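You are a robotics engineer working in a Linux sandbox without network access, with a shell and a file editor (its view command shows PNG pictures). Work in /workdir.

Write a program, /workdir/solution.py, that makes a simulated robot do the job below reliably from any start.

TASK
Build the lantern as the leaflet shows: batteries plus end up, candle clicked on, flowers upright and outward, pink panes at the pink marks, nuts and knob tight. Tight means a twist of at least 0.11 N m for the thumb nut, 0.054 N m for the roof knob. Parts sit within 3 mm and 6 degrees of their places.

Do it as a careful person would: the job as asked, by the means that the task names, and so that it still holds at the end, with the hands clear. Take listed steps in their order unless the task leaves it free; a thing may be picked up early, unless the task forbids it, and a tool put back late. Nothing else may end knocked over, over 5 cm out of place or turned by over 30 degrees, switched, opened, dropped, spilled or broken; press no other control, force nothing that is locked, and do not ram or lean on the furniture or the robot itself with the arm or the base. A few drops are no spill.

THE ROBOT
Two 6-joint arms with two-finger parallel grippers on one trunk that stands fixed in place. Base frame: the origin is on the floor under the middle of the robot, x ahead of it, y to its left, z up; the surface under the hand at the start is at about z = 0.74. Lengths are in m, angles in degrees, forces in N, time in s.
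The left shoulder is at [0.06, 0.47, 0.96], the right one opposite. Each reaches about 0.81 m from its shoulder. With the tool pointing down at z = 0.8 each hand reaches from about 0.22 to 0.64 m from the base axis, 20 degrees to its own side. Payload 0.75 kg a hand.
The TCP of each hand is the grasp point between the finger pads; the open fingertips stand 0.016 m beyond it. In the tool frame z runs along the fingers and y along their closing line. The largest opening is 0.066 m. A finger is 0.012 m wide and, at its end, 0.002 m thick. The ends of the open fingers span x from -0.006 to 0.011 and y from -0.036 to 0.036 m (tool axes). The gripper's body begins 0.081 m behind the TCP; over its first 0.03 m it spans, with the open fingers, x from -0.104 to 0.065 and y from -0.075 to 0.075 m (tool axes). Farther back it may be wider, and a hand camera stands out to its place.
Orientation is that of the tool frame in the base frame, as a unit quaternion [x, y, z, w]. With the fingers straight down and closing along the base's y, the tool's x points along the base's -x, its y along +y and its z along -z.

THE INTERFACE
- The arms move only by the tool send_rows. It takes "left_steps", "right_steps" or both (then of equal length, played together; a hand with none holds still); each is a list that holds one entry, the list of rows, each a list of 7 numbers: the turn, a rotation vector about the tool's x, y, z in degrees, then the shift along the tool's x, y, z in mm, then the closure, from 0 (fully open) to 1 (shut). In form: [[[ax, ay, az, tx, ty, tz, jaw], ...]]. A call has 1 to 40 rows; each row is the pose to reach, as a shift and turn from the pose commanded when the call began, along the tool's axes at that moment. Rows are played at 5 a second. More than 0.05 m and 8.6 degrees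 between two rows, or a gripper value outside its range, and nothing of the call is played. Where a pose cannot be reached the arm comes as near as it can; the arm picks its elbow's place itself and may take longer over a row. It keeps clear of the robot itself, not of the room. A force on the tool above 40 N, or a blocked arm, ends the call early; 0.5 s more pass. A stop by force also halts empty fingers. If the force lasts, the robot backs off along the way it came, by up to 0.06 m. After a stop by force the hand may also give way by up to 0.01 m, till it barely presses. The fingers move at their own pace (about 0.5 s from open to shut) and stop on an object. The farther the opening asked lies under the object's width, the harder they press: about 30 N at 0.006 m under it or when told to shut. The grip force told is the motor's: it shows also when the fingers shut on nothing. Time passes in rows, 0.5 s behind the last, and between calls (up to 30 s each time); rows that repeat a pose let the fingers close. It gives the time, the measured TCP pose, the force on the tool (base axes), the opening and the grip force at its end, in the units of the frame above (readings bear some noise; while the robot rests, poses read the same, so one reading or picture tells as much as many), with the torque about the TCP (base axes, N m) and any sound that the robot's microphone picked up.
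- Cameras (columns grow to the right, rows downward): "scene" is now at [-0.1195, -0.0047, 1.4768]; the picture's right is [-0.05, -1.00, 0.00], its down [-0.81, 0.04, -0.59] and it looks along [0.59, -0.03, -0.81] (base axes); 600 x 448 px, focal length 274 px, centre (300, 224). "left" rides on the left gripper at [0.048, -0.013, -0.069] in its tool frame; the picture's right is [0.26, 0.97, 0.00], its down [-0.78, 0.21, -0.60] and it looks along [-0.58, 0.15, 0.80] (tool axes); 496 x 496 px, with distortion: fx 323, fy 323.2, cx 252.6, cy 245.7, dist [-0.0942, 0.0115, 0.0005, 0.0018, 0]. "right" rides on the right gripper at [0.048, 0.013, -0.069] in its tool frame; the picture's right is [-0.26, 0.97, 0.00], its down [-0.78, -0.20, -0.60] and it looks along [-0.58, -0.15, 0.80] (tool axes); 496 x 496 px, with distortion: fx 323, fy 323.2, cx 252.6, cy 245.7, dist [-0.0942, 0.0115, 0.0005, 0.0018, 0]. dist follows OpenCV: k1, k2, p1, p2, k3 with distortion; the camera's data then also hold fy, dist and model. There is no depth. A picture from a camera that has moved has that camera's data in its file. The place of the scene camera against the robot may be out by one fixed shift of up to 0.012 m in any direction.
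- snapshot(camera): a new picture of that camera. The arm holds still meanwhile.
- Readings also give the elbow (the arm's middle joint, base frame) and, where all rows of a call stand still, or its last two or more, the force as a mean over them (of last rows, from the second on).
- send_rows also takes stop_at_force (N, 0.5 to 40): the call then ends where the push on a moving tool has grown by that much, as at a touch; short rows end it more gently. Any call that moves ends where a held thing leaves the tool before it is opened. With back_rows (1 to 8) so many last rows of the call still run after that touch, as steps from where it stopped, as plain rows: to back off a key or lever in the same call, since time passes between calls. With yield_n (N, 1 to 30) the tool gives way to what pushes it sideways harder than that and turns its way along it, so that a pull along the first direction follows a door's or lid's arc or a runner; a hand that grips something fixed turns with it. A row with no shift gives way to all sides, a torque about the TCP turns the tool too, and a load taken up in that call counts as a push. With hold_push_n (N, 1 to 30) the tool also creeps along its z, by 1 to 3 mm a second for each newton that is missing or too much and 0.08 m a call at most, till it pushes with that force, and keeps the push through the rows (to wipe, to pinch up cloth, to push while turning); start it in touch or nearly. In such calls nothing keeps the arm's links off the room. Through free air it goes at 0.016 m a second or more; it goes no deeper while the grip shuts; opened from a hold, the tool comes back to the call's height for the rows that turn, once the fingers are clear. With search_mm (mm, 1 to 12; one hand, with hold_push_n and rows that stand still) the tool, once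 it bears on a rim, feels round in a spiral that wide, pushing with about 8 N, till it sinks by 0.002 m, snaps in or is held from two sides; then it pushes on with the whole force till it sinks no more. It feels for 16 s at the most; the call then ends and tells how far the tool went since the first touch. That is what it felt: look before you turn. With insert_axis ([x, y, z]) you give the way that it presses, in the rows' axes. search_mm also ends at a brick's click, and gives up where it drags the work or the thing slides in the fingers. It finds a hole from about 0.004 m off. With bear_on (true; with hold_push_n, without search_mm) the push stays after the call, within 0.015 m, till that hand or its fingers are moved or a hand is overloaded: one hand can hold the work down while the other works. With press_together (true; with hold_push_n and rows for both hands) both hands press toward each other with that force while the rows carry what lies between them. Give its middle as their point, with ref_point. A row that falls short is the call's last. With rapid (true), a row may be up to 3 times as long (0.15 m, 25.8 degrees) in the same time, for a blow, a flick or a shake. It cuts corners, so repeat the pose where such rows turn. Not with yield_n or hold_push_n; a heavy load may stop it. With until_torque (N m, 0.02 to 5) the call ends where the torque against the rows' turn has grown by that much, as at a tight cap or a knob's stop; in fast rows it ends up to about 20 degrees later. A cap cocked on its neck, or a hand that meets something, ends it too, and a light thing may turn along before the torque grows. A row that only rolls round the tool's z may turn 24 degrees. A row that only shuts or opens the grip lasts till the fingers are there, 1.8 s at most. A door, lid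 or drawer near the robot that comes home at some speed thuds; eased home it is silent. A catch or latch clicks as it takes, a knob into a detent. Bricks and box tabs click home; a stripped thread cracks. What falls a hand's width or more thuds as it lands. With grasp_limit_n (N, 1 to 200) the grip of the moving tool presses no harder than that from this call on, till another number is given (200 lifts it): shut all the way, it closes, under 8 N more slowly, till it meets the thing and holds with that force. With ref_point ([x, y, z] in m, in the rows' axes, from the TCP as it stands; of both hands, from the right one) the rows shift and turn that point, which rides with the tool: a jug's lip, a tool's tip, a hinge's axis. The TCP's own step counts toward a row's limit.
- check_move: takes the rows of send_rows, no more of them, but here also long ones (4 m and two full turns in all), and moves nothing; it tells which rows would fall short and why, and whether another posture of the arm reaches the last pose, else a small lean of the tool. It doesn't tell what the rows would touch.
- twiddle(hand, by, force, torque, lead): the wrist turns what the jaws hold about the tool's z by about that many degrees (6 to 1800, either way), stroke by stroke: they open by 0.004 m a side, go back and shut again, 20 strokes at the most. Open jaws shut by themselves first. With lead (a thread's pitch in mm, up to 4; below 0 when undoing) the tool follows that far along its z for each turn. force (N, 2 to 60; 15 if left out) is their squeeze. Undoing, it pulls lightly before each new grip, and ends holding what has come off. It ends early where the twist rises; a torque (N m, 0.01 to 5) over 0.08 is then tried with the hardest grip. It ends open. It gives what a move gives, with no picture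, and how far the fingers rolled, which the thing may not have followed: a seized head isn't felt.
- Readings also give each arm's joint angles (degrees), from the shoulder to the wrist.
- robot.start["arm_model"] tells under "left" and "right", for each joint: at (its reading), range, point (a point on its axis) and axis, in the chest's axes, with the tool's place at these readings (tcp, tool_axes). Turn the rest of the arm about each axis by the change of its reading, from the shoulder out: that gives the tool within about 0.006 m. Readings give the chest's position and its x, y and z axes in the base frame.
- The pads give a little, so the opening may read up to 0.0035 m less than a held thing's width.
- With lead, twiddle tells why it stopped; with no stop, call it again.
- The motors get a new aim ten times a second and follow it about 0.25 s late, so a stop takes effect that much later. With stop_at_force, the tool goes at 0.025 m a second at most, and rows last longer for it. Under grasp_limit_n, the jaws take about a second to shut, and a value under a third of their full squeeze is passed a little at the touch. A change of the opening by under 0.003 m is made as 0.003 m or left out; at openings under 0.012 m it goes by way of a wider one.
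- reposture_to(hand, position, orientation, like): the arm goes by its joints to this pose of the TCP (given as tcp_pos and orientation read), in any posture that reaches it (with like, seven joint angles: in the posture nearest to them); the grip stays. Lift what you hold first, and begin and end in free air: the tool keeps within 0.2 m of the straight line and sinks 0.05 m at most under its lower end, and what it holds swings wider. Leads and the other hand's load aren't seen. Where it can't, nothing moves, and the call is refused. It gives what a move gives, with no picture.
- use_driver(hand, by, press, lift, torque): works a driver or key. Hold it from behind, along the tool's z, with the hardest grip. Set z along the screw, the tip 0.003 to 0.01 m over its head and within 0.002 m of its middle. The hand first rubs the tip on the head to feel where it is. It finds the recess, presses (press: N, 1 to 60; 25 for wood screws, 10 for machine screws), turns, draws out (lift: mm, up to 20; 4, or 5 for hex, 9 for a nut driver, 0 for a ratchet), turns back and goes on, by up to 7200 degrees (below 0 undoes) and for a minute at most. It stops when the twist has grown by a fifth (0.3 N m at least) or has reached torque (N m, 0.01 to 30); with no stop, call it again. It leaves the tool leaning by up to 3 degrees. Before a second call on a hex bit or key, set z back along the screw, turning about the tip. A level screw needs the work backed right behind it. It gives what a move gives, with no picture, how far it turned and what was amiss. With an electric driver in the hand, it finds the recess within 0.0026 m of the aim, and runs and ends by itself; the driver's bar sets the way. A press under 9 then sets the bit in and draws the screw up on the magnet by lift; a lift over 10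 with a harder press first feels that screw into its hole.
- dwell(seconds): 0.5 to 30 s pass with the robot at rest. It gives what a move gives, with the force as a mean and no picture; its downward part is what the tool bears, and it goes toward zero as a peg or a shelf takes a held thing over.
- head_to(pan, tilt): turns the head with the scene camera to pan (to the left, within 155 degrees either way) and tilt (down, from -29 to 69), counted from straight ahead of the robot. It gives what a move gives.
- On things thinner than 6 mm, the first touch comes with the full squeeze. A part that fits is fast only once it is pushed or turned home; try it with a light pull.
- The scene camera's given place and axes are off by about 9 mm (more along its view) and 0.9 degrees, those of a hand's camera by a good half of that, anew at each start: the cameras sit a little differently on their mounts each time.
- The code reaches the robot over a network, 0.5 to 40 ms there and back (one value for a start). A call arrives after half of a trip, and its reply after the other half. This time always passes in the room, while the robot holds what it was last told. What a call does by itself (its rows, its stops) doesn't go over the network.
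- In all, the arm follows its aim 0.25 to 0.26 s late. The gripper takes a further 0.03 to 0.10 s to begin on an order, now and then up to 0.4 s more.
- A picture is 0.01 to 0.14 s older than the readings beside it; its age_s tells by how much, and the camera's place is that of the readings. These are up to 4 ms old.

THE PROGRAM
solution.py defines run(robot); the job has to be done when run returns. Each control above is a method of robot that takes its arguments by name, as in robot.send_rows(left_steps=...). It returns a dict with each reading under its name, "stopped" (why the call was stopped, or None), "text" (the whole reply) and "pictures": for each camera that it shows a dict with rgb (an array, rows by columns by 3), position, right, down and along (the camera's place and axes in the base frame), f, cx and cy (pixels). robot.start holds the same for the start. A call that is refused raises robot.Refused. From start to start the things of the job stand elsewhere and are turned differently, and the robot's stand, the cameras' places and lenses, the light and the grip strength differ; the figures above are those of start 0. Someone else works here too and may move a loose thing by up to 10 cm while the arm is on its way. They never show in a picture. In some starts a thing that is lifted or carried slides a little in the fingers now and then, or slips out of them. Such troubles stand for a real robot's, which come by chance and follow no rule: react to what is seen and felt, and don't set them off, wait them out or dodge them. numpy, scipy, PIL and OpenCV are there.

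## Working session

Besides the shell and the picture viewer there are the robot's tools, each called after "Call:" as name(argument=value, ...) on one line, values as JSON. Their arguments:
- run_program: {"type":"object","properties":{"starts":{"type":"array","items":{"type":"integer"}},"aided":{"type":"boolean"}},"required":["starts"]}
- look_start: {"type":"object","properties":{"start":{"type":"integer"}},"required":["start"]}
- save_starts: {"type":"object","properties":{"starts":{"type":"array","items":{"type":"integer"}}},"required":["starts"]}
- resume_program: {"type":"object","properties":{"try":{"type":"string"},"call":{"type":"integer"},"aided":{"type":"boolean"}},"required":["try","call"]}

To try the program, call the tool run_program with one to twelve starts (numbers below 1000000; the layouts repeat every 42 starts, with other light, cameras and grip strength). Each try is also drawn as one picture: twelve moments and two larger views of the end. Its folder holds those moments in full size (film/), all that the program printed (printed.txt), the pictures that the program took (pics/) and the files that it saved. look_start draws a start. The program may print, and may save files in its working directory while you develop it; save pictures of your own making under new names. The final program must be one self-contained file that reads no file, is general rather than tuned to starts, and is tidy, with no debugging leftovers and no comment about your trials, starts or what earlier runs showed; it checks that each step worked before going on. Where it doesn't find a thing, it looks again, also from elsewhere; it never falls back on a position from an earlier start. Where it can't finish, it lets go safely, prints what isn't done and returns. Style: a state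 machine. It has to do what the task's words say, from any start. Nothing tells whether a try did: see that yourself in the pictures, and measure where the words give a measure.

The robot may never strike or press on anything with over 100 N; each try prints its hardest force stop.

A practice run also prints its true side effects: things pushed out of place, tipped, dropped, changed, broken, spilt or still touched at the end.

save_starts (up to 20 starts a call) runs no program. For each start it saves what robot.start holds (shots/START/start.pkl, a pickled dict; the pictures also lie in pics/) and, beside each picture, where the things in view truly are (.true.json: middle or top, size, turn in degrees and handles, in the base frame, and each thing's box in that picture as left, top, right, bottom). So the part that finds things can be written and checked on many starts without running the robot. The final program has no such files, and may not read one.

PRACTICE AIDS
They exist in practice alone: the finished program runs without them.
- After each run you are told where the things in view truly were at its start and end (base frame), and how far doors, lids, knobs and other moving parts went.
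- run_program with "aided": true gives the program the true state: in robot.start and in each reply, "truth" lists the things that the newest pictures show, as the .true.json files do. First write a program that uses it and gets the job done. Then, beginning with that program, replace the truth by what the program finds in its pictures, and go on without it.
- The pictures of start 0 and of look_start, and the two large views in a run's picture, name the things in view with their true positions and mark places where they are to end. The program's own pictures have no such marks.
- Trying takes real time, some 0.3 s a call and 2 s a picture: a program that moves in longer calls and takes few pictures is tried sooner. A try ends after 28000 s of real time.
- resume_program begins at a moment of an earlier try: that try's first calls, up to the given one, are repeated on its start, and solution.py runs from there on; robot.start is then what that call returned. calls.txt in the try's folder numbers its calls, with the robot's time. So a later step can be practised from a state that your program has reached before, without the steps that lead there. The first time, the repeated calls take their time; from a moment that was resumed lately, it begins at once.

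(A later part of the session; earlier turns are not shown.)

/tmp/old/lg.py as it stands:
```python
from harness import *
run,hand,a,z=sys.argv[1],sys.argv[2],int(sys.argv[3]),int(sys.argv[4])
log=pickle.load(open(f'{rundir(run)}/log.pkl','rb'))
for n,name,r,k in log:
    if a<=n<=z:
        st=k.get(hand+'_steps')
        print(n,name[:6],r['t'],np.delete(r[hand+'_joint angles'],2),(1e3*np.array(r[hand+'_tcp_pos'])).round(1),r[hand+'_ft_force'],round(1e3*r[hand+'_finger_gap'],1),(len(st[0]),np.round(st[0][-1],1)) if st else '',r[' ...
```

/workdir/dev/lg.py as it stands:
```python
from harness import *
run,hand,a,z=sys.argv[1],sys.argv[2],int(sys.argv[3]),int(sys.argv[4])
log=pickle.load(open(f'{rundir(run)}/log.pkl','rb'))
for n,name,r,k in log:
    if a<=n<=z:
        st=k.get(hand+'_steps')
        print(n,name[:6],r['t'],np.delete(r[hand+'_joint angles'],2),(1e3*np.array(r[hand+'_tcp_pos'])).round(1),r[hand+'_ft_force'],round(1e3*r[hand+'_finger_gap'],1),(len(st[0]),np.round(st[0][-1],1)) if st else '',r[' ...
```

```bash
cd /workdir/src; cat s80_job.py; cat ../dev/t_knob.py; cat ../dev/harness.py
```

```text
from s70_skills import *


# ---------------------------------------------------------------- the job, as a state machine

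def leaflet_steps(cell):
    """The goals in the leaflet's order; of like parts, those farthest from the robot come first."""
    base, (holder,), (frame,), (roof,) = cell.base, cell.loose(HOLDER), cell.loose(FRAME), cell.loose(ROOF)
    sides = [pose(R=rot_z(k * np.pi / 2)) @ pose((-50, 0, DECK)) for k in range(4)]
    return ([Goal(HOLDER, base, pose((0, 0, POCKET)), 6)]
            + [Goal(BATTERY, holder, pose((0, y, 9.4)), 36.4, drops=(24,)) for y in (-BORE, BORE)]
            + [Goal(CANDLE, holder, pose((0, 0, 9.3)), 36.5, hover=26)]
            + [Goal(POST, base, pose((x, y, POCKET)), ROD_TOP - POCKET) for x, y in RODS]
            + [Goal(PANES[k % 2], base, sides[k], 114, drops=(24, 36, 48), hover=24) for k in (2, 1, 3, 0)]
            + [Goal(FRAME, base, pose((0, 0, POCKET + 120)), 17)]
            + [Goal(NUT, base, pose((x, y, POCKET + 126)), 11.2, drops=(7,), play=11) for x, y in RODS]
            + [Goal(ROOF, frame, pose((0, 0, 0.4)), 5.6)]
            + [Goal(KNOB, roof, pose((0, 0, 46.4)), 7.6, drops=(6.4,), play=11)])


class Builder:
    """Each state is a method that does one step, checks it, and returns the next state; a Trouble leads to recover."""

    def __init__(self, robot):
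        self.cell = Cell(robot)
        self.eyes, self.planner = Eyes(self.cell), Planner(self.cell)
        self.finder, self.skills = Finder(self.cell, self.eyes), Skills(self.cell, self.eyes, self.planner)
        self.goals = leaflet_steps(self.cell)
        self.part = self.move = self.last_seen = None
        self.pictures, self.passed_over = [], []
        self.troubles = self.regrips = 0
        self.ready = self.trusted = False

    def run(self, state):
        while state:
            note(f"[{self.cell.robot.n}]", state.__name__, self.part.kind.name if self.part else "")
            try:
                state = state()
            except Exception as trouble:
                if not isinstance(trouble, Trouble): import traceback; traceback.print_exc(file=sys.stdout)
                self.troubles += 1
                print(f"Trouble: {trouble}")
                state = None if state == self.give_up else self.recover if self.troubles < 10 else self.give_up
        print("Not done: " + ", ".join(goal.kind.name for goal in self.goals) if self.goals else "The lantern is built.")

    @property
    def goal(self):
        return self.goals[0]

    def locate_kit(self):
        """With the arms out of the way, the scene camera shows where the kit and the leaflet are."""
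        cell = self.cell
        for arm in cell.arms:
            arm.repose(cell.rest_posture(arm))
        for pan, tilt in ((0, 48), (-12, 55), (12, 42), (0, 62)):
            cell.arms[0].call("head_to", pan=pan, tilt=tilt)
            picture = cell.snapshot("scene")
            kit, found = find_kit(picture)
            if found:
                cell.lay_out(kit, find_leaflet(picture))
                return self.calibrate
        print("The kit is not to be seen.")
        return self.give_up

    def calibrate(self):
        """Each hand's camera looks at the base from several sides, which tells where that arm truly is."""
        cell, eyes, target = self.cell, self.eyes, np.array([-30, 0, 30.0])
        cell.expect_anything(True)
        for arm in cell.arms:
            cell.park(arm.partner)
            lines = []
            for elevation in (70, 50, 40, 60, 75, 45, 65):
                picture = eyes.looks[arm.hand] < 3 and eyes.watch(arm, target, eyes.base_marks(), elevation, lines[-2:], distances=(280, 320))
                if picture:
                    note("  cal", arm.hand, {k: v and int(100 * v) for k, v in picture.shares.items()})
                    lines.append(target - picture.camera[:3, 3])
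                    self.pictures += [picture.cut()] if eyes.looks[arm.hand] else []
            if eyes.looks[arm.hand] < 3:
                raise Trouble(f"the {arm.hand} camera does not make out the base")
        self.ready = True
        return self.search

    def search(self):
        """Looks for all parts whose place is unknown."""
        cell = self.cell
        self.finish()
        cell.expect_anything(True)
        self.finder.search(cell.lost(), self.last_seen, self.pictures)
        cell.expect_anything(False)
        self.pictures, self.last_seen = [], None
        return self.choose

    def candidates(self):
        """The parts that would do for the next goal and whose place is known; one that is stuck in the seat must go first."""
        parts = [part for part in self.cell.loose(self.goal.kind) if part.pose is not None and self.goal.part in (None, part)]
        return [part for part in parts if self.over_seat(part.pose[:3, 3], 8)] or parts

    def choose(self):
        """Picks out the part for the next goal: the easiest to take, unless that one has given trouble."""
        if not self.goals:
            return self.finish
        parts = self.candidates()
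        if not parts:
            raise Trouble(f"found no {self.goal.kind.name}")
        self.part = min(parts, key=lambda part: 4 * self.passed_over.count(part) + self.planner.effort(part)) if parts[1:] else parts[0]
        return self.plan if self.cell.holder(self.part) else self.inspect

    def inspect(self):
        before = self.part.middle
        pictures = self.finder.inspect(self.part)
        if self.part.pose is None:
            self.pictures, self.last_seen = pictures, before
            raise Trouble(f"the {self.part.kind.name} is not where it was")
        self.trusted = self.trusted and length(self.part.middle - before) < 2.5
        return self.plan

    def plan(self):
        """Decides on the next move, or on errands that must come first."""
        part, goal = self.part, self.goal
        self.regrips += 1
        if self.regrips > 12:
            self.regrips = 0
            raise Trouble(f"gets no fit grip on the {part.kind.name}")
        if isinstance(goal, Errand):
            name, self.move = self.planner.errand_step(goal)
            return getattr(self, name)
        if part.kind in (HOLDER, BATTERY, CANDLE) and not self.cell.holder(part) and goal.detours < 3:
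            self.goals[:0] = self.planner.errands(part)
            if self.goal is not goal:
                note("  errands", [errand.kind.name for errand in self.goals[:self.goals.index(goal)]])
                goal.detours += 1
                return self.choose
        name, self.move = self.planner.first_step(part, goal, self.lift())
        note("  chain", self.planner.chain[0], self.planner.chain[1][0], self.move.arm.hand if name != "hand_over" else "", goal.drop)
        return getattr(self, name)

    def over_seat(self, point, within):
        return isinstance(self.goal, Goal) and length((point - self.goal.pose[:3, 3])[:2]) < within

    def lift(self):
        """How far the part has to rise to be free; one that is stuck in its seat has farther to go."""
        point = self.part.pose[:3, 3]
        return max(30.0, self.goal.pose[2, 3] + self.goal.depth + 10 - point[2]) if self.over_seat(point, 10) else 30.0

    def pick(self):
        self.planner.failed.append(self.move)
        self.trusted = not self.skills.pick(self.part, self.move, self.lift() + 2, self.trusted)
        self.planner.failed.pop()
        return self.inspect if self.trusted else self.plan

    def hand_over(self):
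        self.skills.hand_over(self.part, *self.move)
        return self.plan

    def set_down(self):
        self.skills.set_down(self.move)
        if isinstance(self.goal, Errand):
            self.goal.done = True
        return self.inspect

    def place(self):
        self.planner.failed.append(self.move)
        self.goal.tried = True
        self.skills.place(self.part, self.goal, self.move)
        if self.part.kind is CANDLE and not self.skills.click(self.move.arm):
            raise Trouble("the candle does not click on")
        self.skills.release(self.move)
        return self.verify

    def verify(self):
        """Checks that the part is in its seat, or on its thread."""
        part, goal = self.part, self.goal
        threaded = part.kind in (NUT, KNOB)
        part.pose = self.finder.check_seat(part, goal, 6.0 * threaded)
        if part.pose is None:
            self.last_seen = goal.pose[:3, 3]
            raise Trouble(f"the {part.kind.name} is not in its place")
        miss = offset(part.pose, goal.pose)
        note("  seated", show(miss), "base", show(offset(self.cell.base.pose, np.eye(4)))[[0, 1, 5]])
        if length(miss[:2]) > 2.6 or miss[2] > (8.5 if threaded else 3.0) or length(miss[3:]) > (12 if threaded else 5) * DEG:
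            raise Trouble(f"the {part.kind.name} is not seated")
        part.pose, part.built = nudged(goal.pose, miss * (1, 1, threaded, 0, 0, 1)), goal.parent.kind is not STAND
        return self.screw if threaded else self.advance

    def screw(self):
        """Tightens the nut or knob; a lantern that stands too far off for good strokes is first drawn nearer."""
        goal = self.goal
        stroke = self.planner.stroke(self.part, goal.pose[:3, 3])
        if goal.kind is NUT and goal.detours < (1 if stroke else 3) and not (stroke and stroke.angle > 55 * DEG):
            goal.detours += 1
            self.cell.home = self.planner.nearer_home()
            return self.slide
        if not stroke:
            raise Trouble(f"found no way to turn the {self.part.kind.name}")
        self.skills.screw(self.part, goal, stroke)
        return self.advance

    def slide(self):
        frame = next(part for part in self.cell.parts if part.kind is FRAME)
        for _, _, stance in self.planner.takes(frame, 0.0)[:1]:
            self.skills.slide(stance, self.cell.home)
        return self.screw if self.part else self.choose

    def advance(self):
        """Goes on to the next goal; a lantern that has crept far while a nut was turned is first drawn back."""
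        base, done = self.cell.base.pose, self.goals.pop(0)
        self.part, self.passed_over, self.planner.failed, self.troubles, self.regrips = None, [], [], 0, 0
        astray = offset(base, pose(self.cell.home))
        crept = length(astray[:2]) > 22 or length(base[:2, 3]) > 34 or abs(astray[5]) > 15 * DEG
        return self.slide if done.kind is NUT and crept else self.choose

    def recover(self):
        """Frees the hands, and goes on from what they hold and what is known."""
        cell, part, fell_in = self.cell, self.part, False
        for arm in cell.arms:
            if arm.held and arm.empty:
                self.last_seen = apply(arm.tool @ arm.grip, arm.held.kind.middle)
                fell_in = self.over_seat(self.last_seen, 25)
                arm.held.pose = None
                arm.held = None
            if arm.way_out:
                arm.relax()
                self.skills.withdraw(arm)
        if not self.ready:
            return self.calibrate if cell.leaflet else self.locate_kit
        if not self.goals:
            return self.finish
        if self.eyes.base_lost:
            self.finder.watch(60 * UP, ring(0, 0, DECK, 130, 16), 70, [], distances=(300,))
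        if cell.holder(part):
            self.skills.feel(cell.holder(part))
            return self.plan
        if part and part.built:
            part.built = False
            return self.verify
        self.passed_over.append(part)
        tried = isinstance(self.goal, Goal) and self.goal.tried
        if part and part.pose is None and (fell_in or (tried and self.troubles % 3 == 2)):
            return self.verify
        return self.search if self.last_seen is not None or not self.candidates() else self.choose

    def give_up(self):
        """Puts down what is held, if there is a safe place for it, and clears the hands."""
        for arm in self.cell.arms:
            if arm.held and arm.empty:
                arm.held = None
            self.skills.withdraw(arm)
        for arm in self.cell.arms:
            if arm.held:
                self.skills.set_down(self.planner.put_away(arm))
        return self.finish

    def finish(self):
        for arm in sorted(self.cell.arms, key=lambda arm: -self.cell.room(arm, arm.q[None], 100.0)[0]):
            self.cell.park(arm)


def run(robot):
    builder = Builder(robot)
    builder.run(builder.locate_kit)
from harness import *
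run=sys.argv[1]; rows=[]
for n in map(int,sys.argv[2:]):
    eyes,arm,p=load_look(run,n); cell=eyes.cell; p=eyes.look(arm,p)
    roof=next(q for q in cell.parts if q.kind is ROOF); h=next(a for a in cell.arms if a.held)
    a=crops([p],ROOF.shape,roof.pose,38,450,g=.55,mid=(0,0,55),dots=False)[0]
    b=crops([p],ROOF.shape,roof.pose,38,450,g=.55,mid=(0,0,55))[0]
    K=h.tool@h.grip; c=crops([p],KNOB.shape,K,38,450,g=.55,mid=apply(inverse(K)@roof.pose,np.array([0,0,55.])))[0]
    rows.append(np.vstack([a,np.where((c==(255,0,0)).all(-1,keepdims=True),c,b)]))
    print(n,arm.hand,h.hand,show(offset(K,roof.pose)),h.tool[:3,2])
cv2.imwrite('/workdir/v/knob.png',np.hstack(rows)[...,::-1])
import sys; sys.path.insert(0,'/workdir/src')
from s80_job import *
import pickle,time
np.set_printoptions(precision=2,suppress=True,linewidth=200)
KINDS={'battery holder':HOLDER,'battery':BATTERY,'corner post':POST,'pink flower pane':PANES[0],'blue flower pane':PANES[1],'top frame':FRAME,'lantern roof':ROOF,'candle':CANDLE,'thumb nut':NUT,'roof knob':KNOB}
def kit_of(truth):
    fr=[t for t in truth if t['name']=='top frame'][0]['centre']; return np.array([fr[0]*1e3+90,fr[1]*1e3-300,751.])
def true_pose(t,kit):
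    R=rot_z(t['yaw']*DEG+np.pi/2)
    if t['tilt']>60: R=R@rot_y(np.pi/2)
    return pose(np.array(t['centre'])*1e3-kit-R[:,2]*t['size'][2]*500,R)
def P(t,kit): return Part(KINDS[t['name']],true_pose(t,kit))
from show import sheet,gam
def overlay(p,C,group,hide=(),s=2,col=(255,0,0),im=None,g=0.65,rad=12):
    if im is None: im=cv2.resize(gam(p.rgb,g),None,fx=s,fy=s,interpolation=cv2.INTER_CUBIC)
    for shape,T in group:
        Pts,D=Fit([(p,C,list(hide))],[(shape,np.eye(4))]).visible(T,3000)[0]
        for u in p.project(apply(inverse(C)@T,Pts)): cv2.circle(im,tuple(np.int32((u*s+(s-1)/2)*16)),rad,col,-1,16,4)
    return im
import json
def shot(n):
    st=pickle.load(open(f'/workdir/shots/{n}/start.pkl','rb')); T={}
    for c in('scene','left','right'):
        for t in json.load(open(f'/workdir/shots/{n}/pics/000_{c}.true.json'))['things']: T[t['name'],tuple(t['centre'])]=t
    return st,list(T.values())
class Rb: pass
class Proxy:
    """Counts and logs the calls."""
    def __init__(s,robot,n=0): s.r,s.n,s.start,s.Refused,s.truth,s.log=robot,n,robot.start,robot.Refused,{},[]
    def __getattr__(s,name):
        f=getattr(s.r,name)
        def g(**k):
            r=f(**k); s.n+=1
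            if r.get('truth'): s.truth=r['truth']
            if name=='check_move':
                if 'short' in r['text']: print('   ?? call',s.n,r['text'][:10],r['text'][r['text'].find('(row'):][:90])
            elif name!='snapshot':
                s.log.append((s.n,name,{a:b for a,b in r.items() if a not in('pictures','truth')},k))
                if r.get('stopped'): print('   !! call',s.n,'stopped:',r['stopped'])
                for l in r['text'].split('\n'):
                    if 'out of reach' in l or 'sound' in l.lower() or 'heard' in l.lower(): print('   !! call',s.n,l)
            return r
        return g
class Keep(pickle.Pickler):
    def persistent_id(s,o):
        if isinstance(o,Proxy): return 'robot'
        for n,k in KINDS.items():
            if o is k: return 'k'+n
            if o is k.shape: return 's'+n
        if o is BASE: return 'B'
        if o is STAND: return 'T'
        if o is STAND.shape: return 't'
        if o is BASE.shape: return 'b'
        if isinstance(o,dict) and 'pictures' in o and 'text' in o: return 'reply'
def save_state(name,obj):
    with open(name,'wb') as f: Keep(f).dump(obj)
def load_state(name,robot):
    class U(pickle.Unpickler):
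        def persistent_load(s,i): return robot if i=='robot' else STAND if i=='T' else STAND.shape if i=='t' else BASE if i=='B' else BASE.shape if i=='b' else {} if i=='reply' else KINDS[i[1:]] if i[0]=='k' else KINDS[i[1:]].shape
    o=U(open(name,'rb')).load()
    e=o.eyes if isinstance(o,Builder) else o[0] if isinstance(o,tuple) and isinstance(o[0],Eyes) else None
    if e and not hasattr(e,'misses'):
        e.misses=0; e.cell.home=np.zeros(3); e.cell.leaflet=e.cell.fixed[3:]
        if isinstance(o,Builder):
            o.planner.failed=[]
            for g in o.goals: g.tried=False
    return o
COUNT=[0]
def dump_fit(pictures,T,part,tag,n):
    """Saves crops of the pictures with the fitted outline."""
    ims=[]
    for p in pictures:
        Q=apply(inverse(p.camera),apply(T,part.kind.middle)); uv=p.project(Q); r=min(260,max(35,length(part.shape.skin-part.kind.middle).max()*1.3)*p.focal[0]/max(Q[2],20)); px=400; s=px/(2*r)
        uv=np.clip(uv,min(r,248),max(496-r,248)) if p.size[0]>400 else uv
        M=np.array([[s,0,px/2-s*uv[0]],[0,s,px/2-s*uv[1]]]); im=cv2.warpAffine(gam(p.rgb,.6),M,(px,px),flags=cv2.INTER_CUBIC)
        Pts,D=Fit([(p,p.camera,p.hands)],[(part.shape,np.eye(4))]).visible(T,500)[0]
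        for u in p.project(apply(inverse(p.camera)@T,Pts)): cv2.circle(im,tuple(np.int32((M@[*u,1])*16)),12,(255,0,0),-1,16,4)
        cv2.putText(im,f'c{n} {tag}',(4,16),0,.5,(0,255,0),1); ims.append(im)
    if ims: cv2.imwrite(f'fit{n:04d}_{COUNT[0]:03d}.jpg',np.hstack(ims)[...,::-1]); COUNT[0]+=1
def instrument():
    """Saves the state before every look, and an overlay of every fit."""
    look,measure=Eyes.look,Eyes.measure
    def look2(self,arm,picture=None):
        picture=picture or self.cell.snapshot(arm.hand)
        d=dict(rgb=cv2.imencode('.png',picture.rgb)[1],f=picture.focal[0],fy=picture.focal[1],cx=picture.centre[0],cy=picture.centre[1],dist=picture.dist,position=picture.told[:3,3]/1000,right=picture.told[:3,0],down=picture.told[:3,1],along=picture.told[:3,2])
        save_state(f'look{self.cell.robot.n:04d}{arm.hand[0]}.pkl',(self,arm,d))
        return look(self,arm,picture)
    def measure2(self,part,pictures,*a,**k):
        m=measure(self,part,pictures,*a,**k); dump_fit(pictures,m.pose,part,f'{m.share:.2f}',self.cell.robot.n); return m
    Eyes.look,Eyes.measure=look2,measure2
    identify=Finder.identify
    def identify2(self,kinds,point,pictures,without=(),hints=()):
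        s=identify(self,kinds,point,pictures,without,hints)
        if s: dump_fit([v[0] for v in self.views(point,s.kind.radius,pictures,without)],s.pose,Part(s.kind,s.pose),f'id {s.edges:.2f} {s.colour:.2f}',self.cell.robot.n)
        return s
    Finder.identify=identify2
import glob
def rundir(r): return sorted(glob.glob(f'/workdir/runs/{r}') or glob.glob(f'/workdir/runs/{r}*'))[-1]
def load_look(run,n):
    eyes,arm,d=load_state(glob.glob(f'{rundir(run)}/look{n:04d}?.pkl')[0],None); d['rgb']=cv2.imdecode(d['rgb'],1); return eyes,arm,Picture(d)
def fitdims(make,x,views,T,cov,steps=(.7,.3,.15),slack=(0.3,0)):
    x=np.array(x,float); vs=[(p,p.camera,getattr(p,'hide',[])) for p in views]; T0=T
    def score(x,T):
        m=Fit(vs,[(make(*x),np.eye(4))],slack).refine(T,T0,cov,(2,1.6,1.6)); return m.share,m.pose,m.shares
    T=Fit(vs,[(make(*x),np.eye(4))],slack).solve(T,cov,8).pose
    best,T,sh=score(x,T)
    for st in steps:
        for rep in range(3):
            better=False
            for i in range(len(x)):
                for d in(st,-st,2*st,-2*st):
                    y=x.copy(); y[i]+=d; s,T2,s2=score(y,T)
                    if s>best+1e-4: best,x,T,sh=s,y,T2,s2; better=True; break
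            if not better: break
    print('dims',x.round(2),'share',sh,'pose',T[:3,3],T[:3,2]); return x,T
def crops(views,shape,T,half,px=500,g=.7,mid=(0,0,8),dots=True):
    ims=[]
    for p in views:
        Q=apply(inverse(p.camera),apply(T,mid)); uv=p.project(Q); r=half*p.focal[0]/Q[2]; s=px/2/r
        M=np.array([[s,0,px/2-s*uv[0]],[0,s,px/2-s*uv[1]]]); im=cv2.warpAffine(gam(p.rgb,g),M,(px,px),flags=cv2.INTER_CUBIC)
        Pts,D=Fit([(p,p.camera,getattr(p,'hide',[]))],[(shape,np.eye(4))]).visible(T,3000)[0]
        for u in p.project(apply(inverse(p.camera)@T,Pts)) if dots else (): cv2.circle(im,tuple(np.int32((M@[*u,1])*16)),14,(255,0,0),-1,16,4)
        ims.append(im)
    return ims
SURV=[0,1,2,3,7,11,16,22,27,33,38,41]
def survey(n,run='036'):
    d=pickle.load(open(f'/workdir/runs/{run}_start{n}/survey.pkl','rb')); rb=Rb(); rb.start=d['start']
    cell=Cell(rb); sc=Picture(d['scene']); find_kit(sc); cell.lay_out(d['kit'],find_leaflet(sc)); return d,cell,Eyes(cell)
def set_view(cell,o):
    for a,q,g in zip(cell.arms,o['q'],o['gap']): a.q,a.aim,a.gap=q,q,g
    data=dict(o['data']); data['rgb']=cv2.imdecode(data['rgb'],1)
    return cell.arms[HANDS.index(o['hand'])],Picture(data)
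def surv(n):
    d,cell,eyes,pics=load_state(f'/workdir/v/surv{n}.pkl',None); out=[]
    for o,C,hands,shares,mat in pics:
        arm,p=set_view(cell,o); p.camera,p.hands,p.shares,p.mat=C,hands,shares,mat; out.append(p.cut())
    for a in cell.arms: a.q=a.aim=cell.rest_posture(a)
    kit=kit_of(d['truth']); return d,cell,eyes,out,[P(t,kit) for t in d['truth'] if t['name'] in KINDS]

def dev_run(robot,resume=None,until=None):
    """Runs the builder with logging and a checkpoint at each choose."""
    robot=Proxy(robot,resume[1] if resume else 0); instrument(); t0=time.time()
    b=load_state(f'{rundir(resume[0])}/ck{resume[1]}.pkl',robot) if resume else Builder(robot)
    for name in ('choose','plan','screw','verify','search'):
        def wrapped(self,f=getattr(Builder,name),name=name):
            self.resume_at=name; save_state(f'ck{robot.n}.pkl',self)
            if name=='choose':
                note('  time',int(time.time()-t0),'cpu',int(time.process_time()))
                if until is not None and 19-len(self.goals)>=until: return self.finish
            return f(self)
        wrapped.__name__=name; setattr(Builder,name,wrapped)
    try: b.run(getattr(b,b.resume_at) if resume else b.locate_kit)
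    finally: pickle.dump(robot.log,open('log.pkl','wb'))
    import resource; print('calls',robot.n,'time',int(time.time()-t0),'cpu',int(time.process_time()),'MB',resource.getrusage(0).ru_maxrss//1024,'goals left',len(b.goals))

def solids_overlay(p,C,things,s=2,g=.6,col=(255,0,0)):
    im=cv2.resize(gam(p.rgb,g),None,fx=s,fy=s,interpolation=cv2.INTER_CUBIC)
    for shape,T in things:
        Q=apply(inverse(C)@T,shape.skin); Q=Q[p.inside(Q)]
        for u in p.project(Q): cv2.circle(im,tuple(np.int32((u*s+(s-1)/2)*16)),14,col,-1,16,4)
    return im
def view(run,n,s=1.6):
    eyes,arm,p=load_look(run,n); cell=eyes.cell; p=eyes.look(arm,p)
    return solids_overlay(p,p.camera,[t for a in cell.arms for t in cell.burden(a)[1:]]+[(cell.base.shape,cell.base.pose)],s)
```

```bash
cd /workdir/runs/045_start145; grep -n "" printed.txt | sed -n '/knob/,$p' | head -5; grep -n "knob" printed.txt | head -80; ls | grep -E "look(17[4-6]|20[34]|23[23])"; ls | grep ck | tr '\n' ' '
```

```text
14:  seen [-172. -204.    6.] [(' nut', 68, 93, 3, 0), (' nut', 51, 75, 3, 179), (' nut', 34, 82, 1, 89), ('knob', 35, 65, 2, 0)]
15:  seen [-136. -268.    6.] [(' nut', 67, 91, 3, 0), (' nut', 50, 81, 3, 179), ('knob', 38, 68, 2, 0), (' nut', 26, 84, 0, 90)]
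16:  seen [-104. -432.   -5.] [('knob', 52, 94, 2, 0), ('knob', 46, 92, 2, 179), (' nut', 39, 95, 1, 0), (' nut', 38, 93, 1, 90)]
17:  seen [-232. -160.   -5.] [(' nut', 51, 81, 3, 0), (' nut', 37, 80, 2, 179), ('knob', 39, 65, 2, 0), (' nut', 27, 54, 2, 89)]
18:  seen [-200. -248.    6.] [(' nut', 60, 64, 3, 0), (' nut', 58, 63, 3, 2), (' nut', 40, 61, 2, 179), (' nut', 37, 50, 2, 90)]
14:  seen [-172. -204.    6.] [(' nut', 68, 93, 3, 0), (' nut', 51, 75, 3, 179), (' nut', 34, 82, 1, 89), ('knob', 35, 65, 2, 0)]
15:  seen [-136. -268.    6.] [(' nut', 67, 91, 3, 0), (' nut', 50, 81, 3, 179), ('knob', 38, 68, 2, 0), (' nut', 26, 84, 0, 90)]
16:  seen [-104. -432.   -5.] [('knob', 52, 94, 2, 0), ('knob', 46, 92, 2, 179), (' nut', 39, 95, 1, 0), (' nut', 38, 93, 1, 90)]
17:  seen [-232. -160.   -5.] [(' nut', 51, 81, 3, 0), (' nut', 37, 80, 2, 179), ('knob', 39, 65, 2, 0), (' nut', 27, 54, 2, 89)]
423:  seen [-172. -204.    7.] [(' nut', 73, 100, 2, 0), (' nut', 73, 100, 2, 0), (' nut', 37, 95, 1, 179), ('knob', 32, 87, 1, 0)]
514:  seen [-232. -156.   -4.] [(' nut', 62, 100, 2, 0), (' nut', 62, 100, 2, 0), ('knob', 29, 94, 0, 0), (' nut', 31, 88, 1, 179)]
548:  seen [-136. -268.    6.] [(' nut', 72, 63, 2, 0), (' nut', 72, 63, 2, 0), ('knob', 34, 62, 1, 0), (' nut', 35, 65, 1, 179)]
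606:[1751] inspect roof knob
607:  seen [-108. -426.   -2.] [('knob', 65, 89, 2, 0), ('knob', 52, 90, 2, 179), ('knob', 47, 83, 1, 0), ('knob', 31, 71, 1, 89)]
608:[1760] plan roof knob
610:[1760] pick roof knob
615:[1772] plan roof knob
617:[1772] place roof knob
646:Trouble: the roof knob does not go in
647:[1856] recover roof knob
649:[1857] plan roof knob
651:[1857] place roof knob
680:Trouble: the roof knob does not go in
681:[1941] recover roof knob
683:[1942] plan roof knob
685:[1942] place roof knob
714:Trouble: the roof knob does not go in
715:[2023] recover roof knob
717:[2024] plan roof knob
719:[2024] set_down roof knob
722:[2039] inspect roof knob
723:  seen [-175.  100.    9.] [('knob', 66, 97, 2, 0), ('knob', 51, 98, 2, 179), ('knob', 50, 92, 1, 0), (' nut', 26, 100, 0, 0)]
724:[2047] plan roof knob
726:[2047] pick roof knob
731:[2056] plan roof knob
733:[2056] place roof knob
762:Trouble: the roof knob does not go in
763:[2145] recover roof knob
765:[2146] plan roof knob
767:[2146] place roof knob
796:Trouble: the roof knob does not go in
797:[2232] recover roof knob
799:[2233] plan roof knob
801:[2233] place roof knob
830:Trouble: the roof knob does not go in
831:[2321] recover roof knob
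833:[2322] plan roof knob
835:[2322] set_down roof knob
838:[2331] inspect roof knob
839:  seen [-175.  100.    9.] [('knob', 71, 98, 2, 0), ('knob', 55, 97, 2, 179), ('knob', 51, 94, 1, 0), (' nut', 30, 98, 0, 0)]
840:[2339] plan roof knob
842:[2339] pick roof knob
847:[2348] plan roof knob
849:[2348] place roof knob
878:Trouble: the roof knob does not go in
879:[2437] recover roof knob
881:[2438] plan roof knob
882:Trouble: gets no fit grip on the roof knob
883:[2438] recover roof knob
885:[2439] plan roof knob
887:[2439] place roof knob
916:Trouble: the roof knob does not go in
917:[2521] recover roof knob
919:[2522] plan roof knob
921:[2522] place roof knob
950:Trouble: the roof knob does not go in
951:[2606] give_up roof knob
954:[2617] finish roof knob
955:Not done: roof knob
look1740l.pkl
look1742r.pkl
look1750l.pkl
look1751r.pkl
look1757r.pkl
look1760r.pkl
look1765r.pkl
look2030r.pkl
look2044l.pkl
look2047l.pkl
look2321l.pkl
look2322r.pkl
look2325r.pkl
look2336l.pkl
look2339l.pkl
ck108.pkl ck1092.pkl ck1101.pkl ck1110.pkl ck1131.pkl ck1133.pkl ck125.pkl ck127.pkl ck1336.pkl ck1345.pkl ck1354.pkl ck136.pkl ck1369.pkl ck1371.pkl ck145.pkl ck1519.pkl ck1527.pkl ck1536.pkl ck1554.pkl ck1556.pkl ck160.pkl ck1715.pkl ck1723.pkl ck1734.pkl ck1749.pkl ck1751.pkl ck1760.pkl ck1772.pkl ck179.pkl ck1857.pkl ck1942.pkl ck195.pkl ck197.pkl ck2024.pkl ck2047.pkl ck2056.pkl ck206.pkl ck214.pkl ck2146.pkl ck2233.pkl ck2322.pkl ck2339.pkl ck2348.pkl ck24.pkl ck2438.pkl ck2439.pkl ck250.pkl ck2522.pkl ck262.pkl ck270.pkl ck279.pkl ck299.pkl ck310.pkl ck316.pkl ck325.pkl ck340.pkl ck361.pkl ck363.pkl ck371.pkl ck381.pkl ck406.pkl ck408.pkl ck417.pkl ck426.pkl ck450.pkl ck452.pkl ck460.pkl ck472.pkl ck486.pkl ck505.pkl ck531.pkl ck533.pkl ck54.pkl ck542.pkl ck556.pkl ck583.pkl ck585.pkl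 ck594.pkl ck607.pkl ck62.pkl ck633.pkl ck635.pkl ck644.pkl ck660.pkl ck688.pkl ck690.pkl ck698.pkl ck708.pkl ck72.pkl ck722.pkl ck724.pkl ck732.pkl ck742.pkl ck762.pkl ck764.pkl ck778.pkl ck86.pkl ck88.pkl ck99.pkl 
```

```bash
cd /workdir/dev; python lg.py 045_start143 left 1655 1662; cd ../runs/045_start143; grep -n "roof" printed.txt | head -20
```

```text
1655 send_r 2867.8 [ 70.5  37.4 103.8 -71.1  46.3 125.3] [345.1  75.2 791.7] [1.4, -5.7, -5.2] 41.6 (4, array([  0.7,  -0.4,  -0.8, -10.3,   0.2,  -9.2,   0.4])) 
1656 send_r 2869.1 [ 70.4  37.3 103.8 -71.1  46.3 125.3] [345.3  75.4 792. ] [1.0, -2.4, 0.0] 26.6 (3, array([-0.,  0., -0.,  0., -0.,  0.,  1.])) 
1657 send_r 2871.1 [ 70.4  32.7 104.3 -67.1  47.6 119.7] [344.2  75.6 823.3] [2.3, -3.5, -5.1] 26.6 (7, array([  0.2,   0.2,  -0.2, -23. ,  -0.2, -21.9,   1. ])) 
1660 send_r 2876.6 [49.1 22.8 71.5  7.  42.2 -1.4] [ 445.9   -0.1 1046.4] [2.4, -3.0, 2.1] 0.0 (32, array([  49.4,   -4.1,   44.1, -210.9,  -95.3,   45.5,    1. ])) stopped in row 18 (left hand): the held thing left the tool; the commanded pose is now the measured one
1661 repost 2877.3 [49.1 22.8 71.6  7.  42.6 -1.4] [ 445.1    0.6 1045.4] [-3.1, 2.6, -2.3] 0.0  
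11:  seen [-160.  136.   14.] [('roof', 67, 96, 3, 0), ('roof', 14, 87, 0, 130), ('roof', 13, 75, 0, 130), ('roof', 12, 74, 0, 130)]
605:[1639] inspect roof
606:  seen [-171.  123.   15.] [('roof', 71, 94, 2, 0), ('roof', 71, 94, 2, 0), ('roof', 11, 92, 0, 130), ('roof', 9, 41, 0, 129)]
607:[1647] plan roof
609:[1647] pick roof
614:[1658] plan roof
616:[1658] place roof
619:Trouble: the roof slipped out of the fingers
620:[1660] recover roof
621:[1660] search roof
622:  seen [-252.  116.    3.] [('roof', 26, 93, 0, 41), ('roof', 20, 100, 0, 130), ('roof', 22, 86, 0, 130), ('roof', 22, 51, 0, 129)]
623:  seen [-104.  316.   14.] [('roof', 20, 3, 0, 130), ('roof', 17, 3, 0, 129), ('roof', 14, 6, 0, 0), ('roof', 17, 0, 0, 130)]
624:  seen [-60. 316.  14.] [('roof', 17, 4, 0, 0), ('roof', 18, 8, 0, 130), ('roof', 15, 6, 0, 130), ('roof', 17, 0, 0, 130)]
625:  seen [-168.  -16.   14.] [('roof', 18, 5, 0, 130), ('roof', 16, 4, 0, 0), ('roof', 16, 7, 0, 129), ('roof', 17, 1, 0, 130)]
626:  seen [-252.   72.    3.] [('roof', 52, 97, 1, 4), ('roof', 42, 96, 1, 130), ('roof', 33, 100, 0, 0), ('roof', 34, 97, 0, 35)]
627:  seen [-120.  236.   14.] [('roof', 21, 3, 0, 130), ('roof', 21, 2, 0, 130), ('roof', 19, 1, 0, 129), ('roof', 16, 8, 0, 129)]
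628:  seen [-80. -44.  36.] [('roof', 17, 18, 0, 130), ('roof', 17, 18, 0, 130), ('roof', 12, 26, 0, 129), ('roof', 12, 13, 0, 0)]
629:  seen [  4. -60.  14.] [('roof', 20, 8, 0, 130), ('roof', 11, 20, 0, 0), ('roof', 20, 7, 0, 129), ('roof', 18, 5, 0, 130)]
630:  seen [  40. -272.   14.] [('roof', 26, 7, 0, 0), ('roof', 17, 17, 0, 0), ('roof', 21, 1, 0, 130), ('roof', 18, 2, 0, 129)]
631:  seen [ -24. -300.   14.] [('roof', 26, 8, 0, 0), ('roof', 20, 2, 0, 129), ('roof', 21, 2, 0, 130), ('roof', 14, 1, 0, 0)]
```

```bash
cd /workdir/src; cat s60_plan.py
```

```text
from s58_find import *


# ---------------------------------------------------------------- choosing grips

NEVER = 1e3


class Stance:
    """How an arm holds a part at one place: the poses, and the way in and out for the open hand."""

    def __init__(self, arm, part_pose, tool, width, opening, way, cost):
        self.arm, self.part_pose, self.tool, self.width = arm, part_pose, tool, width
        self.opening, self.way, self.cost = opening, way, cost


class Stroke:
    """A grip on a round part and the angles about the upright between which the arm can swing it, clockwise."""

    def __init__(self, arm, grip, width, first, angle, cost):
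        self.arm, self.grip, self.width, self.first, self.angle, self.cost = arm, grip, width, first, angle, cost

    def tools(self, centre, start=0.0, end=1.0, sink=0.0):
        """The tool's poses, about 7.5 degrees apart, along a share of the stroke."""
        share = np.linspace(0, 1, int(abs(end - start) * self.angle / (7.4 * DEG)) + 2)
        angles = self.first - (start + (end - start) * share) * self.angle
        return pose(centre - sink * share[:, None] * UP, rot_z(angles)) @ self.grip

    def postures(self, *way):
        return self.arm.cal.joints(self.tools(*way))


def reach_cost(q):
    room = joint_room(q)
    return np.where(room > 0, 5 * np.exp(-np.maximum(room, 0) / (3 * DEG)) + np.exp(-np.maximum(room, 0) / (12 * DEG)), NEVER)


def gap_cost(gap, least):
    return np.where(gap > least, 3 * np.exp(-np.maximum(gap - least, 0) / 4), NEVER)


def doubt(stance, failed):
    """The extra cost of a stance that is much like those that have failed."""
    return sum(4 * np.exp(-length(offset(stance.tool, other.tool) * np.repeat([1 / 30, 1 / (15 * DEG)], 3)) ** 2) for other in failed)


class Planner:
    """Finds a chain of grips that brings a part to its place, by hand-overs or set-downs if need be."""

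    def __init__(self, cell):
        self.cell, self.failed = cell, []

    def stances(self, arm, part, places, tools, widths, rise, play, askew=False):
        """For each grip the best stance with the part at one of the places, or None.

        The hand must be able to rise by rise with the part, and to come and go opened by play; its tips may brush the ground.
        If the places are askew, the part lies as it was seen until the fingers turn it.
        """
        things = [(thing[0], shifted(thing[1], -2 * UP)) if thing is self.cell.ground else thing for thing in self.cell.things([part])]
        around, itself = things + [(part.shape, part.pose)] * askew, [(part.shape, np.eye(4))]
        best = [None] * len(tools)
        for width in np.unique(widths):
            g, v = combinations(np.flatnonzero(widths == width), range(len(places)))
            T = places[v] @ tools[g]
            heights = np.linspace(0, rise, int(rise / 30) + 2)
            cost = np.max([reach_cost(arm.cal.joints(shifted(T, h * UP))) for h in (0, rise)], 0)
            g, v, T, cost = (a[cost < NEVER] for a in (g, v, T, cost))
            opening = min(WIDEST, width + play)
            hand, gap = gripper_shape(arm.hand, opening), np.full(len(T), 14.0)
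            gap = np.minimum(gap, clearance(FOREARM_SHAPE, arm.cal.forearm(arm.cal.joints(T)), things, 22.0) - 8) if len(T) else gap
            for shape, h in [(hand, 0)] + [(gripper_shape(arm.hand, width), h) for h in heights]:
                k = np.flatnonzero(gap > 0)
                if len(k):
                    room = clearance(shape, shifted(T[k], h * UP), around if shape is hand else things, 14.0)
                    gap[k] = np.minimum(gap[k], room if shape is hand else room + 1 if h else 3 * room)
            g, v, T, cost, gap = (a[gap > 0] for a in (g, v, T, cost, gap))
            if not len(T):
                continue
            upward = unit(UP - T[:, 2, 1:2] * T[:, :3, 1])
            for way in (-T[:, :3, 2], unit(upward - T[:, :3, 2]), upward):
                free = gap
                for d in (12, 25, 45):
                    free = np.minimum(free, clearance(hand, shifted(T, d * way), around, 14.0) + 0.05 * d)
                free = np.where(clearance(hand, inverse(places[v]) @ shifted(T, 45 * way), itself, 8.0) < 2, -1, free)
                total = np.maximum(cost, reach_cost(arm.cal.joints(shifted(T, 45 * way)))) + gap_cost(free, 0.5) + 1.5 * askew
                for k in np.flatnonzero(total < NEVER):
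                    if best[g[k]] is None or total[k] < best[g[k]].cost - 0.05:
                        best[g[k]] = Stance(arm, places[v[k]], T[k], width, opening, way[k], total[k])
        return best

    def ranked(self, part, places, rise, play, askew=False):
        """(arm, number of the grip, stance) for all grips that serve at one of the places, best first."""
        kind, found = part.kind, []
        for arm in [arm for arm in self.cell.arms if arm.held in (None, part)]:
            for g, stance in enumerate(self.stances(arm, part, places, kind.tools, kind.widths, rise, play, askew)):
                if stance:
                    stance.cost += kind.costs[g] / 2 + doubt(stance, self.failed)
                    found.append((arm, g, stance))
        return sorted(found, key=lambda entry: entry[2].cost)

    def takes(self, part, lift=30.0):
        """The ranked grips on a part where it lies; failing easy ones, also those that turn or tip a light part into line."""
        kind, T = part.kind, part.pose
        found = self.ranked(part, kind.variants(T), lift, 14)
        if kind in (BATTERY, HOLDER, NUT, KNOB) and not (found and found[0][2].cost < 4):
            if kind is HOLDER or abs(T[2, 2]) < 0.5:
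                places = [kind.variants(about(part.middle, rot_z(a * DEG)) @ T) for a in (-24, -12, 12, 24)]
            else:
                pinch = (25 + 17 * T[2, 2] if kind is BATTERY else 10) * UP
                places = [kind.variants(T) @ about(pinch, rot_x(a * DEG)) for a in (-12, 12)]
            found += self.ranked(part, np.vstack(places), lift, 20, True)
        return sorted(found, key=lambda entry: entry[2].cost)

    def effort(self, part):
        """The cost of the easiest grip on a part where it lies."""
        return min([stance.cost for _, _, stance in self.takes(part)[:1]] + [30])

    def errands(self, part):
        """What has to be done first if posts or a pane bar the way to a part.

        Posts are stood aside. A pane stands only in its slot, so the other hand keeps it while the part itself is moved.
        """
        cell, everything = self.cell, self.cell.parts
        near = sorted((p for p in cell.loose(POST, *PANES) if p.pose is not None), key=lambda p: length(p.middle - part.middle))[:2]
        least, blockers, taker = self.effort(part), [], None
        for group in [[p] for p in near] + [near] * all(p.kind is POST for p in near):
            if least > 6 and group:
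                cell.parts = [p for p in everything if p not in group]
                takes, cell.parts = self.takes(part), everything
                if takes and takes[0][2].cost + 2.5 * len(group) < least:
                    least, blockers, taker = takes[0][2].cost + 2.5 * len(group), group, takes[0][0]
        if all(p.kind is POST for p in blockers):
            return [Errand(post) for post in blockers]
        pane = blockers[0]
        stand = Part(STAND, pose((*min(STANDS, key=lambda stand: length(pane.middle[:2] - stand)), 0)))
        return [Errand(pane, taker.partner), Errand(part), Goal(pane.kind, stand, np.eye(4), 16, hover=28, part=pane)]

    def meeting(self, part, giver, held, width, taker, g):
        """Where and how the taker can get grip g on a part that the giver holds by the tool pose held."""
        kind = part.kind
        wanted = kind.variants(np.eye(4)) @ kind.tools[g]
        opening = min(WIDEST, kind.widths[g] + 16)
        mine, theirs = gripper_shape(giver.hand, min(WIDEST, width + 12)), gripper_shape(taker.hand, opening)
        giving = [(gripper_shape(giver.hand, width), held), (mine, held), (mine, held @ pose((0, 0, -15)))]
        gap = np.min([clearance(gripper_shape(taker.hand, kind.widths[g]), wanted, giving, 12.0)]
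                     + [clearance(theirs, wanted @ pose((0, 0, -d)), giving[:1], 12.0) for d in (0, 10, 25)], 0)
        best = None, NEVER
        for k in np.argsort(-gap, kind="stable")[:6]:
            if gap[k] < 3:
                break
            heading, pitch, roll, x, y = combinations(np.arange(-100, 101, 20) * DEG, np.arange(10, 111, 20) * DEG,
                                                      np.arange(0, 360, 30) * DEG, (400, 470), (-120, 0, 120))
            toward = -1 if giver.hand == "left" else 1
            T = inverse(self.cell.kit) @ pose(np.c_[x, y, 1060 + 0 * x], aimed(toward * 70 * DEG + heading, pitch, roll))
            place = T @ inverse(held)
            q_giver, q_taker = giver.cal.joints(T), taker.cal.joints(place @ wanted[k])
            cost = (gap_cost(gap[k], 3) + reach_cost(q_giver) + reach_cost(q_taker) + 0.5 * (1 - place[:, 2, 2])
                    + reach_cost(taker.cal.joints(place @ wanted[k] @ pose((0, 0, -50))))
                    + reach_cost(giver.cal.joints(T @ pose((0, 0, -50)))))
            for n in np.argsort(cost)[:8]:
                if cost[n] < best[1] and self.cell.elbow_room(giver, q_giver[n], q_taker[n])[0] > 15:
                    things = self.cell.things([part])
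                    if min(clearance(shape, at, things)[0] for shape, at in
                           ((mine, T[n]), (theirs, place[n] @ wanted[k]), (part.shape, place[n]))) > 22:
                        tool = place[n] @ wanted[k]
                        best = (q_giver[n], Stance(taker, place[n], tool, kind.widths[g], opening, -tool[:3, 2], cost[n])), cost[n]
        return best

    def free_spots(self, part):
        """Poses in which the part can stand on the mat with the most room around it; tall parts and low ones are kept apart."""
        cell = self.cell
        x, y = combinations(np.arange(MAT[0] + 30, MAT[1] - 20, 15), np.arange(MAT[2] + 40, MAT[3] - 30, 15))
        spots = pose(np.c_[x, y, 0 * x])
        shunned = [cell.base] + cell.loose(HOLDER, BATTERY, CANDLE) if part.kind is POST else cell.loose(POST, *PANES)
        apart = np.min([np.hypot(x - p.middle[0], y - p.middle[1]) for p in shunned if p.pose is not None] + [0 * x + 220], 0)
        room = clearance(part.shape, spots, [thing for thing in cell.things([part]) if thing is not cell.ground], 45.0)
        merit = np.where(room > 8, 0.6 * room + 0.22 * apart - 0.04 * np.abs(y + cell.kit[1, 3]), -NEVER)
        chosen = []
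        while len(chosen) < 5 and merit.max() > -NEVER:
            chosen.append(spots[merit.argmax()])
            merit[length(spots[:, :3, 3] - chosen[-1][:3, 3]) < 60] = -NEVER
        return chosen

    def resting_places(self, part):
        """Poses in which a part can be left: a pane in a free stand, anything else on the mat, upright ones first."""
        panes = [p for p in self.cell.loose(*PANES) if p.pose is not None and p is not part]
        for stand in STANDS if part.kind in PANES else ():
            if all(length(pane.middle[:2] - stand) > 20 for pane in panes):
                yield pose((*stand, 0))
        for R, spot, yaw in itertools.product(part.kind.rests or [np.eye(3)], self.free_spots(part), np.arange(8) * np.pi / 4):
            T = spot @ pose(R=rot_z(yaw) @ R) @ pose(-part.kind.middle)
            yield shifted(T, -apply(T, part.shape.skin)[:, 2].min() * UP)

    def put_away(self, arm):
        """An easy stance that rests the held part."""
        part, best = arm.held, None
        for T in self.resting_places(part):
            stance = self.stances(arm, part, part.kind.variants(T), inverse(arm.grip)[None], np.array([arm.width]), 30, 10)[0]
            if stance and (not best or stance.cost < best.cost - 0.5):
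                best = stance
            if best and best.cost < 2:
                break
        if not best:
            raise Trouble(f"found no place to put the {part.kind.name} down")
        return best

    def stroke(self, part, centre):
        """The best of the widest turns that the arms can give a round part at centre by grips from above, or None."""
        kind, n, step, found = part.kind, 48, 7.5 * DEG, []
        things = self.cell.things([part])
        for arm, (tool, width) in itertools.product(self.cell.arms, zip(kind.tools, kind.widths)):
            pitch = angle_between(tool[:3, 2], -UP)
            T = pose(centre, rot_z(np.arange(n) * step)) @ tool
            q = arm.cal.joints(T)
            room = np.minimum(joint_room(q), joint_room(arm.cal.joints(shifted(T, 14 * UP))))
            k = np.flatnonzero(room > 3 * DEG)
            if pitch > 65 * DEG or not len(k):
                continue
            free = np.zeros(n, bool)
            free[k] = np.minimum(clearance(gripper_shape(arm.hand, width + 11), T[k], things, 5.0) + 8,
                                 clearance(FOREARM_SHAPE, arm.cal.forearm(q[k]), things, 12.0)) > 9
            joined = free & np.roll(free, -1) & (np.abs(q - np.roll(q, -1, 0)).max(1) < 20 * DEG)
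            runs = [next((m for m in range(20) if not joined[(first + m) % n]), 20) for first in range(n)]
            first = max(range(n), key=lambda i: (runs[i], room[np.arange(i, i + runs[i] + 1) % n].min()))
            if runs[first] > 3:
                found.append(Stroke(arm, tool, width, (first + runs[first]) * step, runs[first] * step, 20 / runs[first] + 0.5 * pitch))
        return min(found, key=lambda stroke: stroke.cost, default=None)

    def nearer_home(self):
        """A free place for the lantern, at most 22 mm from its first one, that is well within the reach of both arms."""
        cell = self.cell
        ideal = np.mean([arm.cal.shoulder[:3, 3] for arm in cell.arms], 0) + (380, 0, 0)
        places = np.vstack([ring(0, 0, 0, radius, 16) for radius in (0, 11, 22)])
        things = [thing for thing in cell.things([part for part in cell.parts if part.built]) if thing is not cell.ground]
        return places[np.argmin(length((places - ideal)[:, :2]) + 4 * gap_cost(clearance(BASE.shape, pose(places), things), 2))]

    def first_step(self, part, goal, lift):
        """The next move of the cheapest chain for a part: (name of the state, what it needs)."""
        kind = part.kind
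        ends = self.ranked(part, goal.places, goal.rise, goal.play)
        while goal.drops[1:] and not (ends and ends[0][2].cost < 3.5):
            goal.drops = goal.drops[1:]
            ends = self.ranked(part, goal.places, goal.rise, goal.play)
        holder = self.cell.holder(part)
        if holder:
            held = inverse(holder.grip)
            direct = self.stances(holder, part, goal.places, held[None], np.array([holder.width]), goal.rise, goal.play)[0]
            if direct:
                direct.cost += doubt(direct, self.failed)
            begins = [(holder, held, holder.width, 0.0, direct, None)]
        else:
            direct = {(arm, g): stance for arm, g, stance in ends}
            begins = [(arm, kind.tools[g], kind.widths[g], stance.cost, direct.get((arm, g)), stance)
                      for arm, g, stance in self.takes(part, lift)]
        best = min([(cost + end.cost, ("place", end), pick) for _, _, _, cost, end, pick in begins if end],
                   key=lambda chain: chain[0], default=(NEVER, None, None))
        for extra, step in ((4, self.by_hand_over), (5, self.by_set_down), (9, self.by_two_hand_overs)):
            if best[0] > extra + (4 if holder else 1) and begins and ends:
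                costs = [(arm, g, stance.cost) for arm, g, stance in ends]
                chains = [(cost + extra, *rest) for cost, *rest in step(part, begins, costs, best[0] - extra)]
                best = min([best] + chains, key=lambda chain: chain[0])
        if best[1] is None:
            raise Trouble(f"found no way to bring the {kind.name} to its place")
        self.chain = best
        return best[1] if holder else ("pick", best[2])

    def errand_step(self, errand):
        """The next move for a part that is to go aside or to be kept."""
        part, holder = errand.part, self.cell.holder(errand.part)
        if errand.done or (holder and holder is errand.keeper):
            return "advance", None
        if holder and not errand.keeper:
            return "set_down", self.put_away(holder)
        if holder:
            ends = [(errand.keeper, g, cost) for g, cost in enumerate(part.kind.costs)]
            chains = self.by_hand_over(part, [(holder, inverse(holder.grip), holder.width, 0.0, None, None)], ends, NEVER)
            moves = [move for _, move, _ in sorted(chains, key=lambda chain: chain[0])]
        else:
            moves = [("pick", stance) for _, _, stance in self.takes(part)]
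        if not moves:
            raise Trouble(f"found no way to move the {part.kind.name} aside")
        return moves[0]

    def by_hand_over(self, part, begins, ends, bound):
        pairs = [(begin[3] + end[2], begin, end) for begin in begins for end in ends if begin[0] is not end[0]]
        pairs.sort(key=lambda pair: pair[0] - 0.02 * min(60, length(apply(pair[1][1], PAD) - apply(part.kind.tools[pair[2][1]], PAD)))
                   - angle_between(pair[1][1][:3, 2], part.kind.tools[pair[2][1]][:3, 2]) / 2)
        found = 0
        for cost, (giver, held, width, _, _, pick), (taker, g, _) in pairs[:300]:
            if cost < bound and found < 6:
                meeting, more = self.meeting(part, giver, held, width, taker, g)
                if meeting:
                    found += 1
                    yield cost + more, ("hand_over", meeting), pick

    def by_two_hand_overs(self, part, begins, ends, bound):
        kind = part.kind
        for giver, held, width, cost, _, pick in begins[:3]:
            taker = giver.partner
            for g in np.argsort(kind.tools[:, :3, 2] @ held[:3, 2] - 0.01 * length(kind.tools[:, :3, 3] - held[:3, 3]))[:40:4]:
                meeting, more = self.meeting(part, giver, held, width, taker, g)
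                if meeting:
                    onward = self.by_hand_over(part, [(taker, kind.tools[g], kind.widths[g], cost + more, None, None)], ends, bound)
                    for total, _, _ in itertools.islice(onward, 1):
                        yield total, ("hand_over", meeting), pick
                        return

    def by_set_down(self, part, begins, ends, bound):
        kind = part.kind
        if kind in (POST, BATTERY, FRAME, *PANES):
            return
        for spot in self.free_spots(part):
            places, onward, there = kind.variants(spot), NEVER, []
            for arm in self.cell.arms:
                grips = [(g, cost) for owner, g, cost in ends if owner is arm][:12]
                mine = [begin for begin in begins if begin[0] is arm][:12]
                if grips:
                    index = [g for g, _ in grips]
                    again = self.stances(arm, part, places, kind.tools[index], kind.widths[index], 30, 14)
                    onward = min([onward] + [stance.cost + cost for stance, (_, cost) in zip(again, grips) if stance])
                if mine:
                    there += zip(mine, self.stances(arm, part, places, *(np.array([begin[n] for begin in mine]) for n in (1, 2)), 30, 10))
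            for begin, stance in there:
                if stance and onward < bound:
                    yield begin[3] + stance.cost + onward, ("set_down", stance), begin[5]


class Goal:
    """Where any part of a kind, or a certain part, belongs against a parent.

    It meets the mouth of its seat depth above that pose. It is let go, with the fingers opened by play,
    at the lowest of the heights drops that the hand can come down to.
    """

    def __init__(self, kind, parent, relative, depth, drops=(0.0,), play=8.0, hover=12.0, part=None):
        self.kind, self.parent, self.relative, self.part = kind, parent, relative, part
        self.depth, self.drops, self.play, self.hover = depth, drops, play, hover
        self.tried, self.detours = False, 0

    @property
    def drop(self):
        return self.drops[0]

    @property
    def rise(self):
        return self.depth - self.drop + self.hover

    @property
    def pose(self):
        T = self.parent.pose @ self.relative
        return pose(T[:3, 3], turn_onto(T[:3, 2], UP) @ T[:3, :3])

    @property
    def places(self):
        return self.kind.variants(shifted(self.pose, self.drop * UP))


class Errand:
    """A part that must make way: it is to be stood aside or, if an arm is named, to be kept in that hand."""

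    def __init__(self, part, keeper=None):
        self.part, self.kind, self.keeper, self.done = part, part.kind, keeper, False
```

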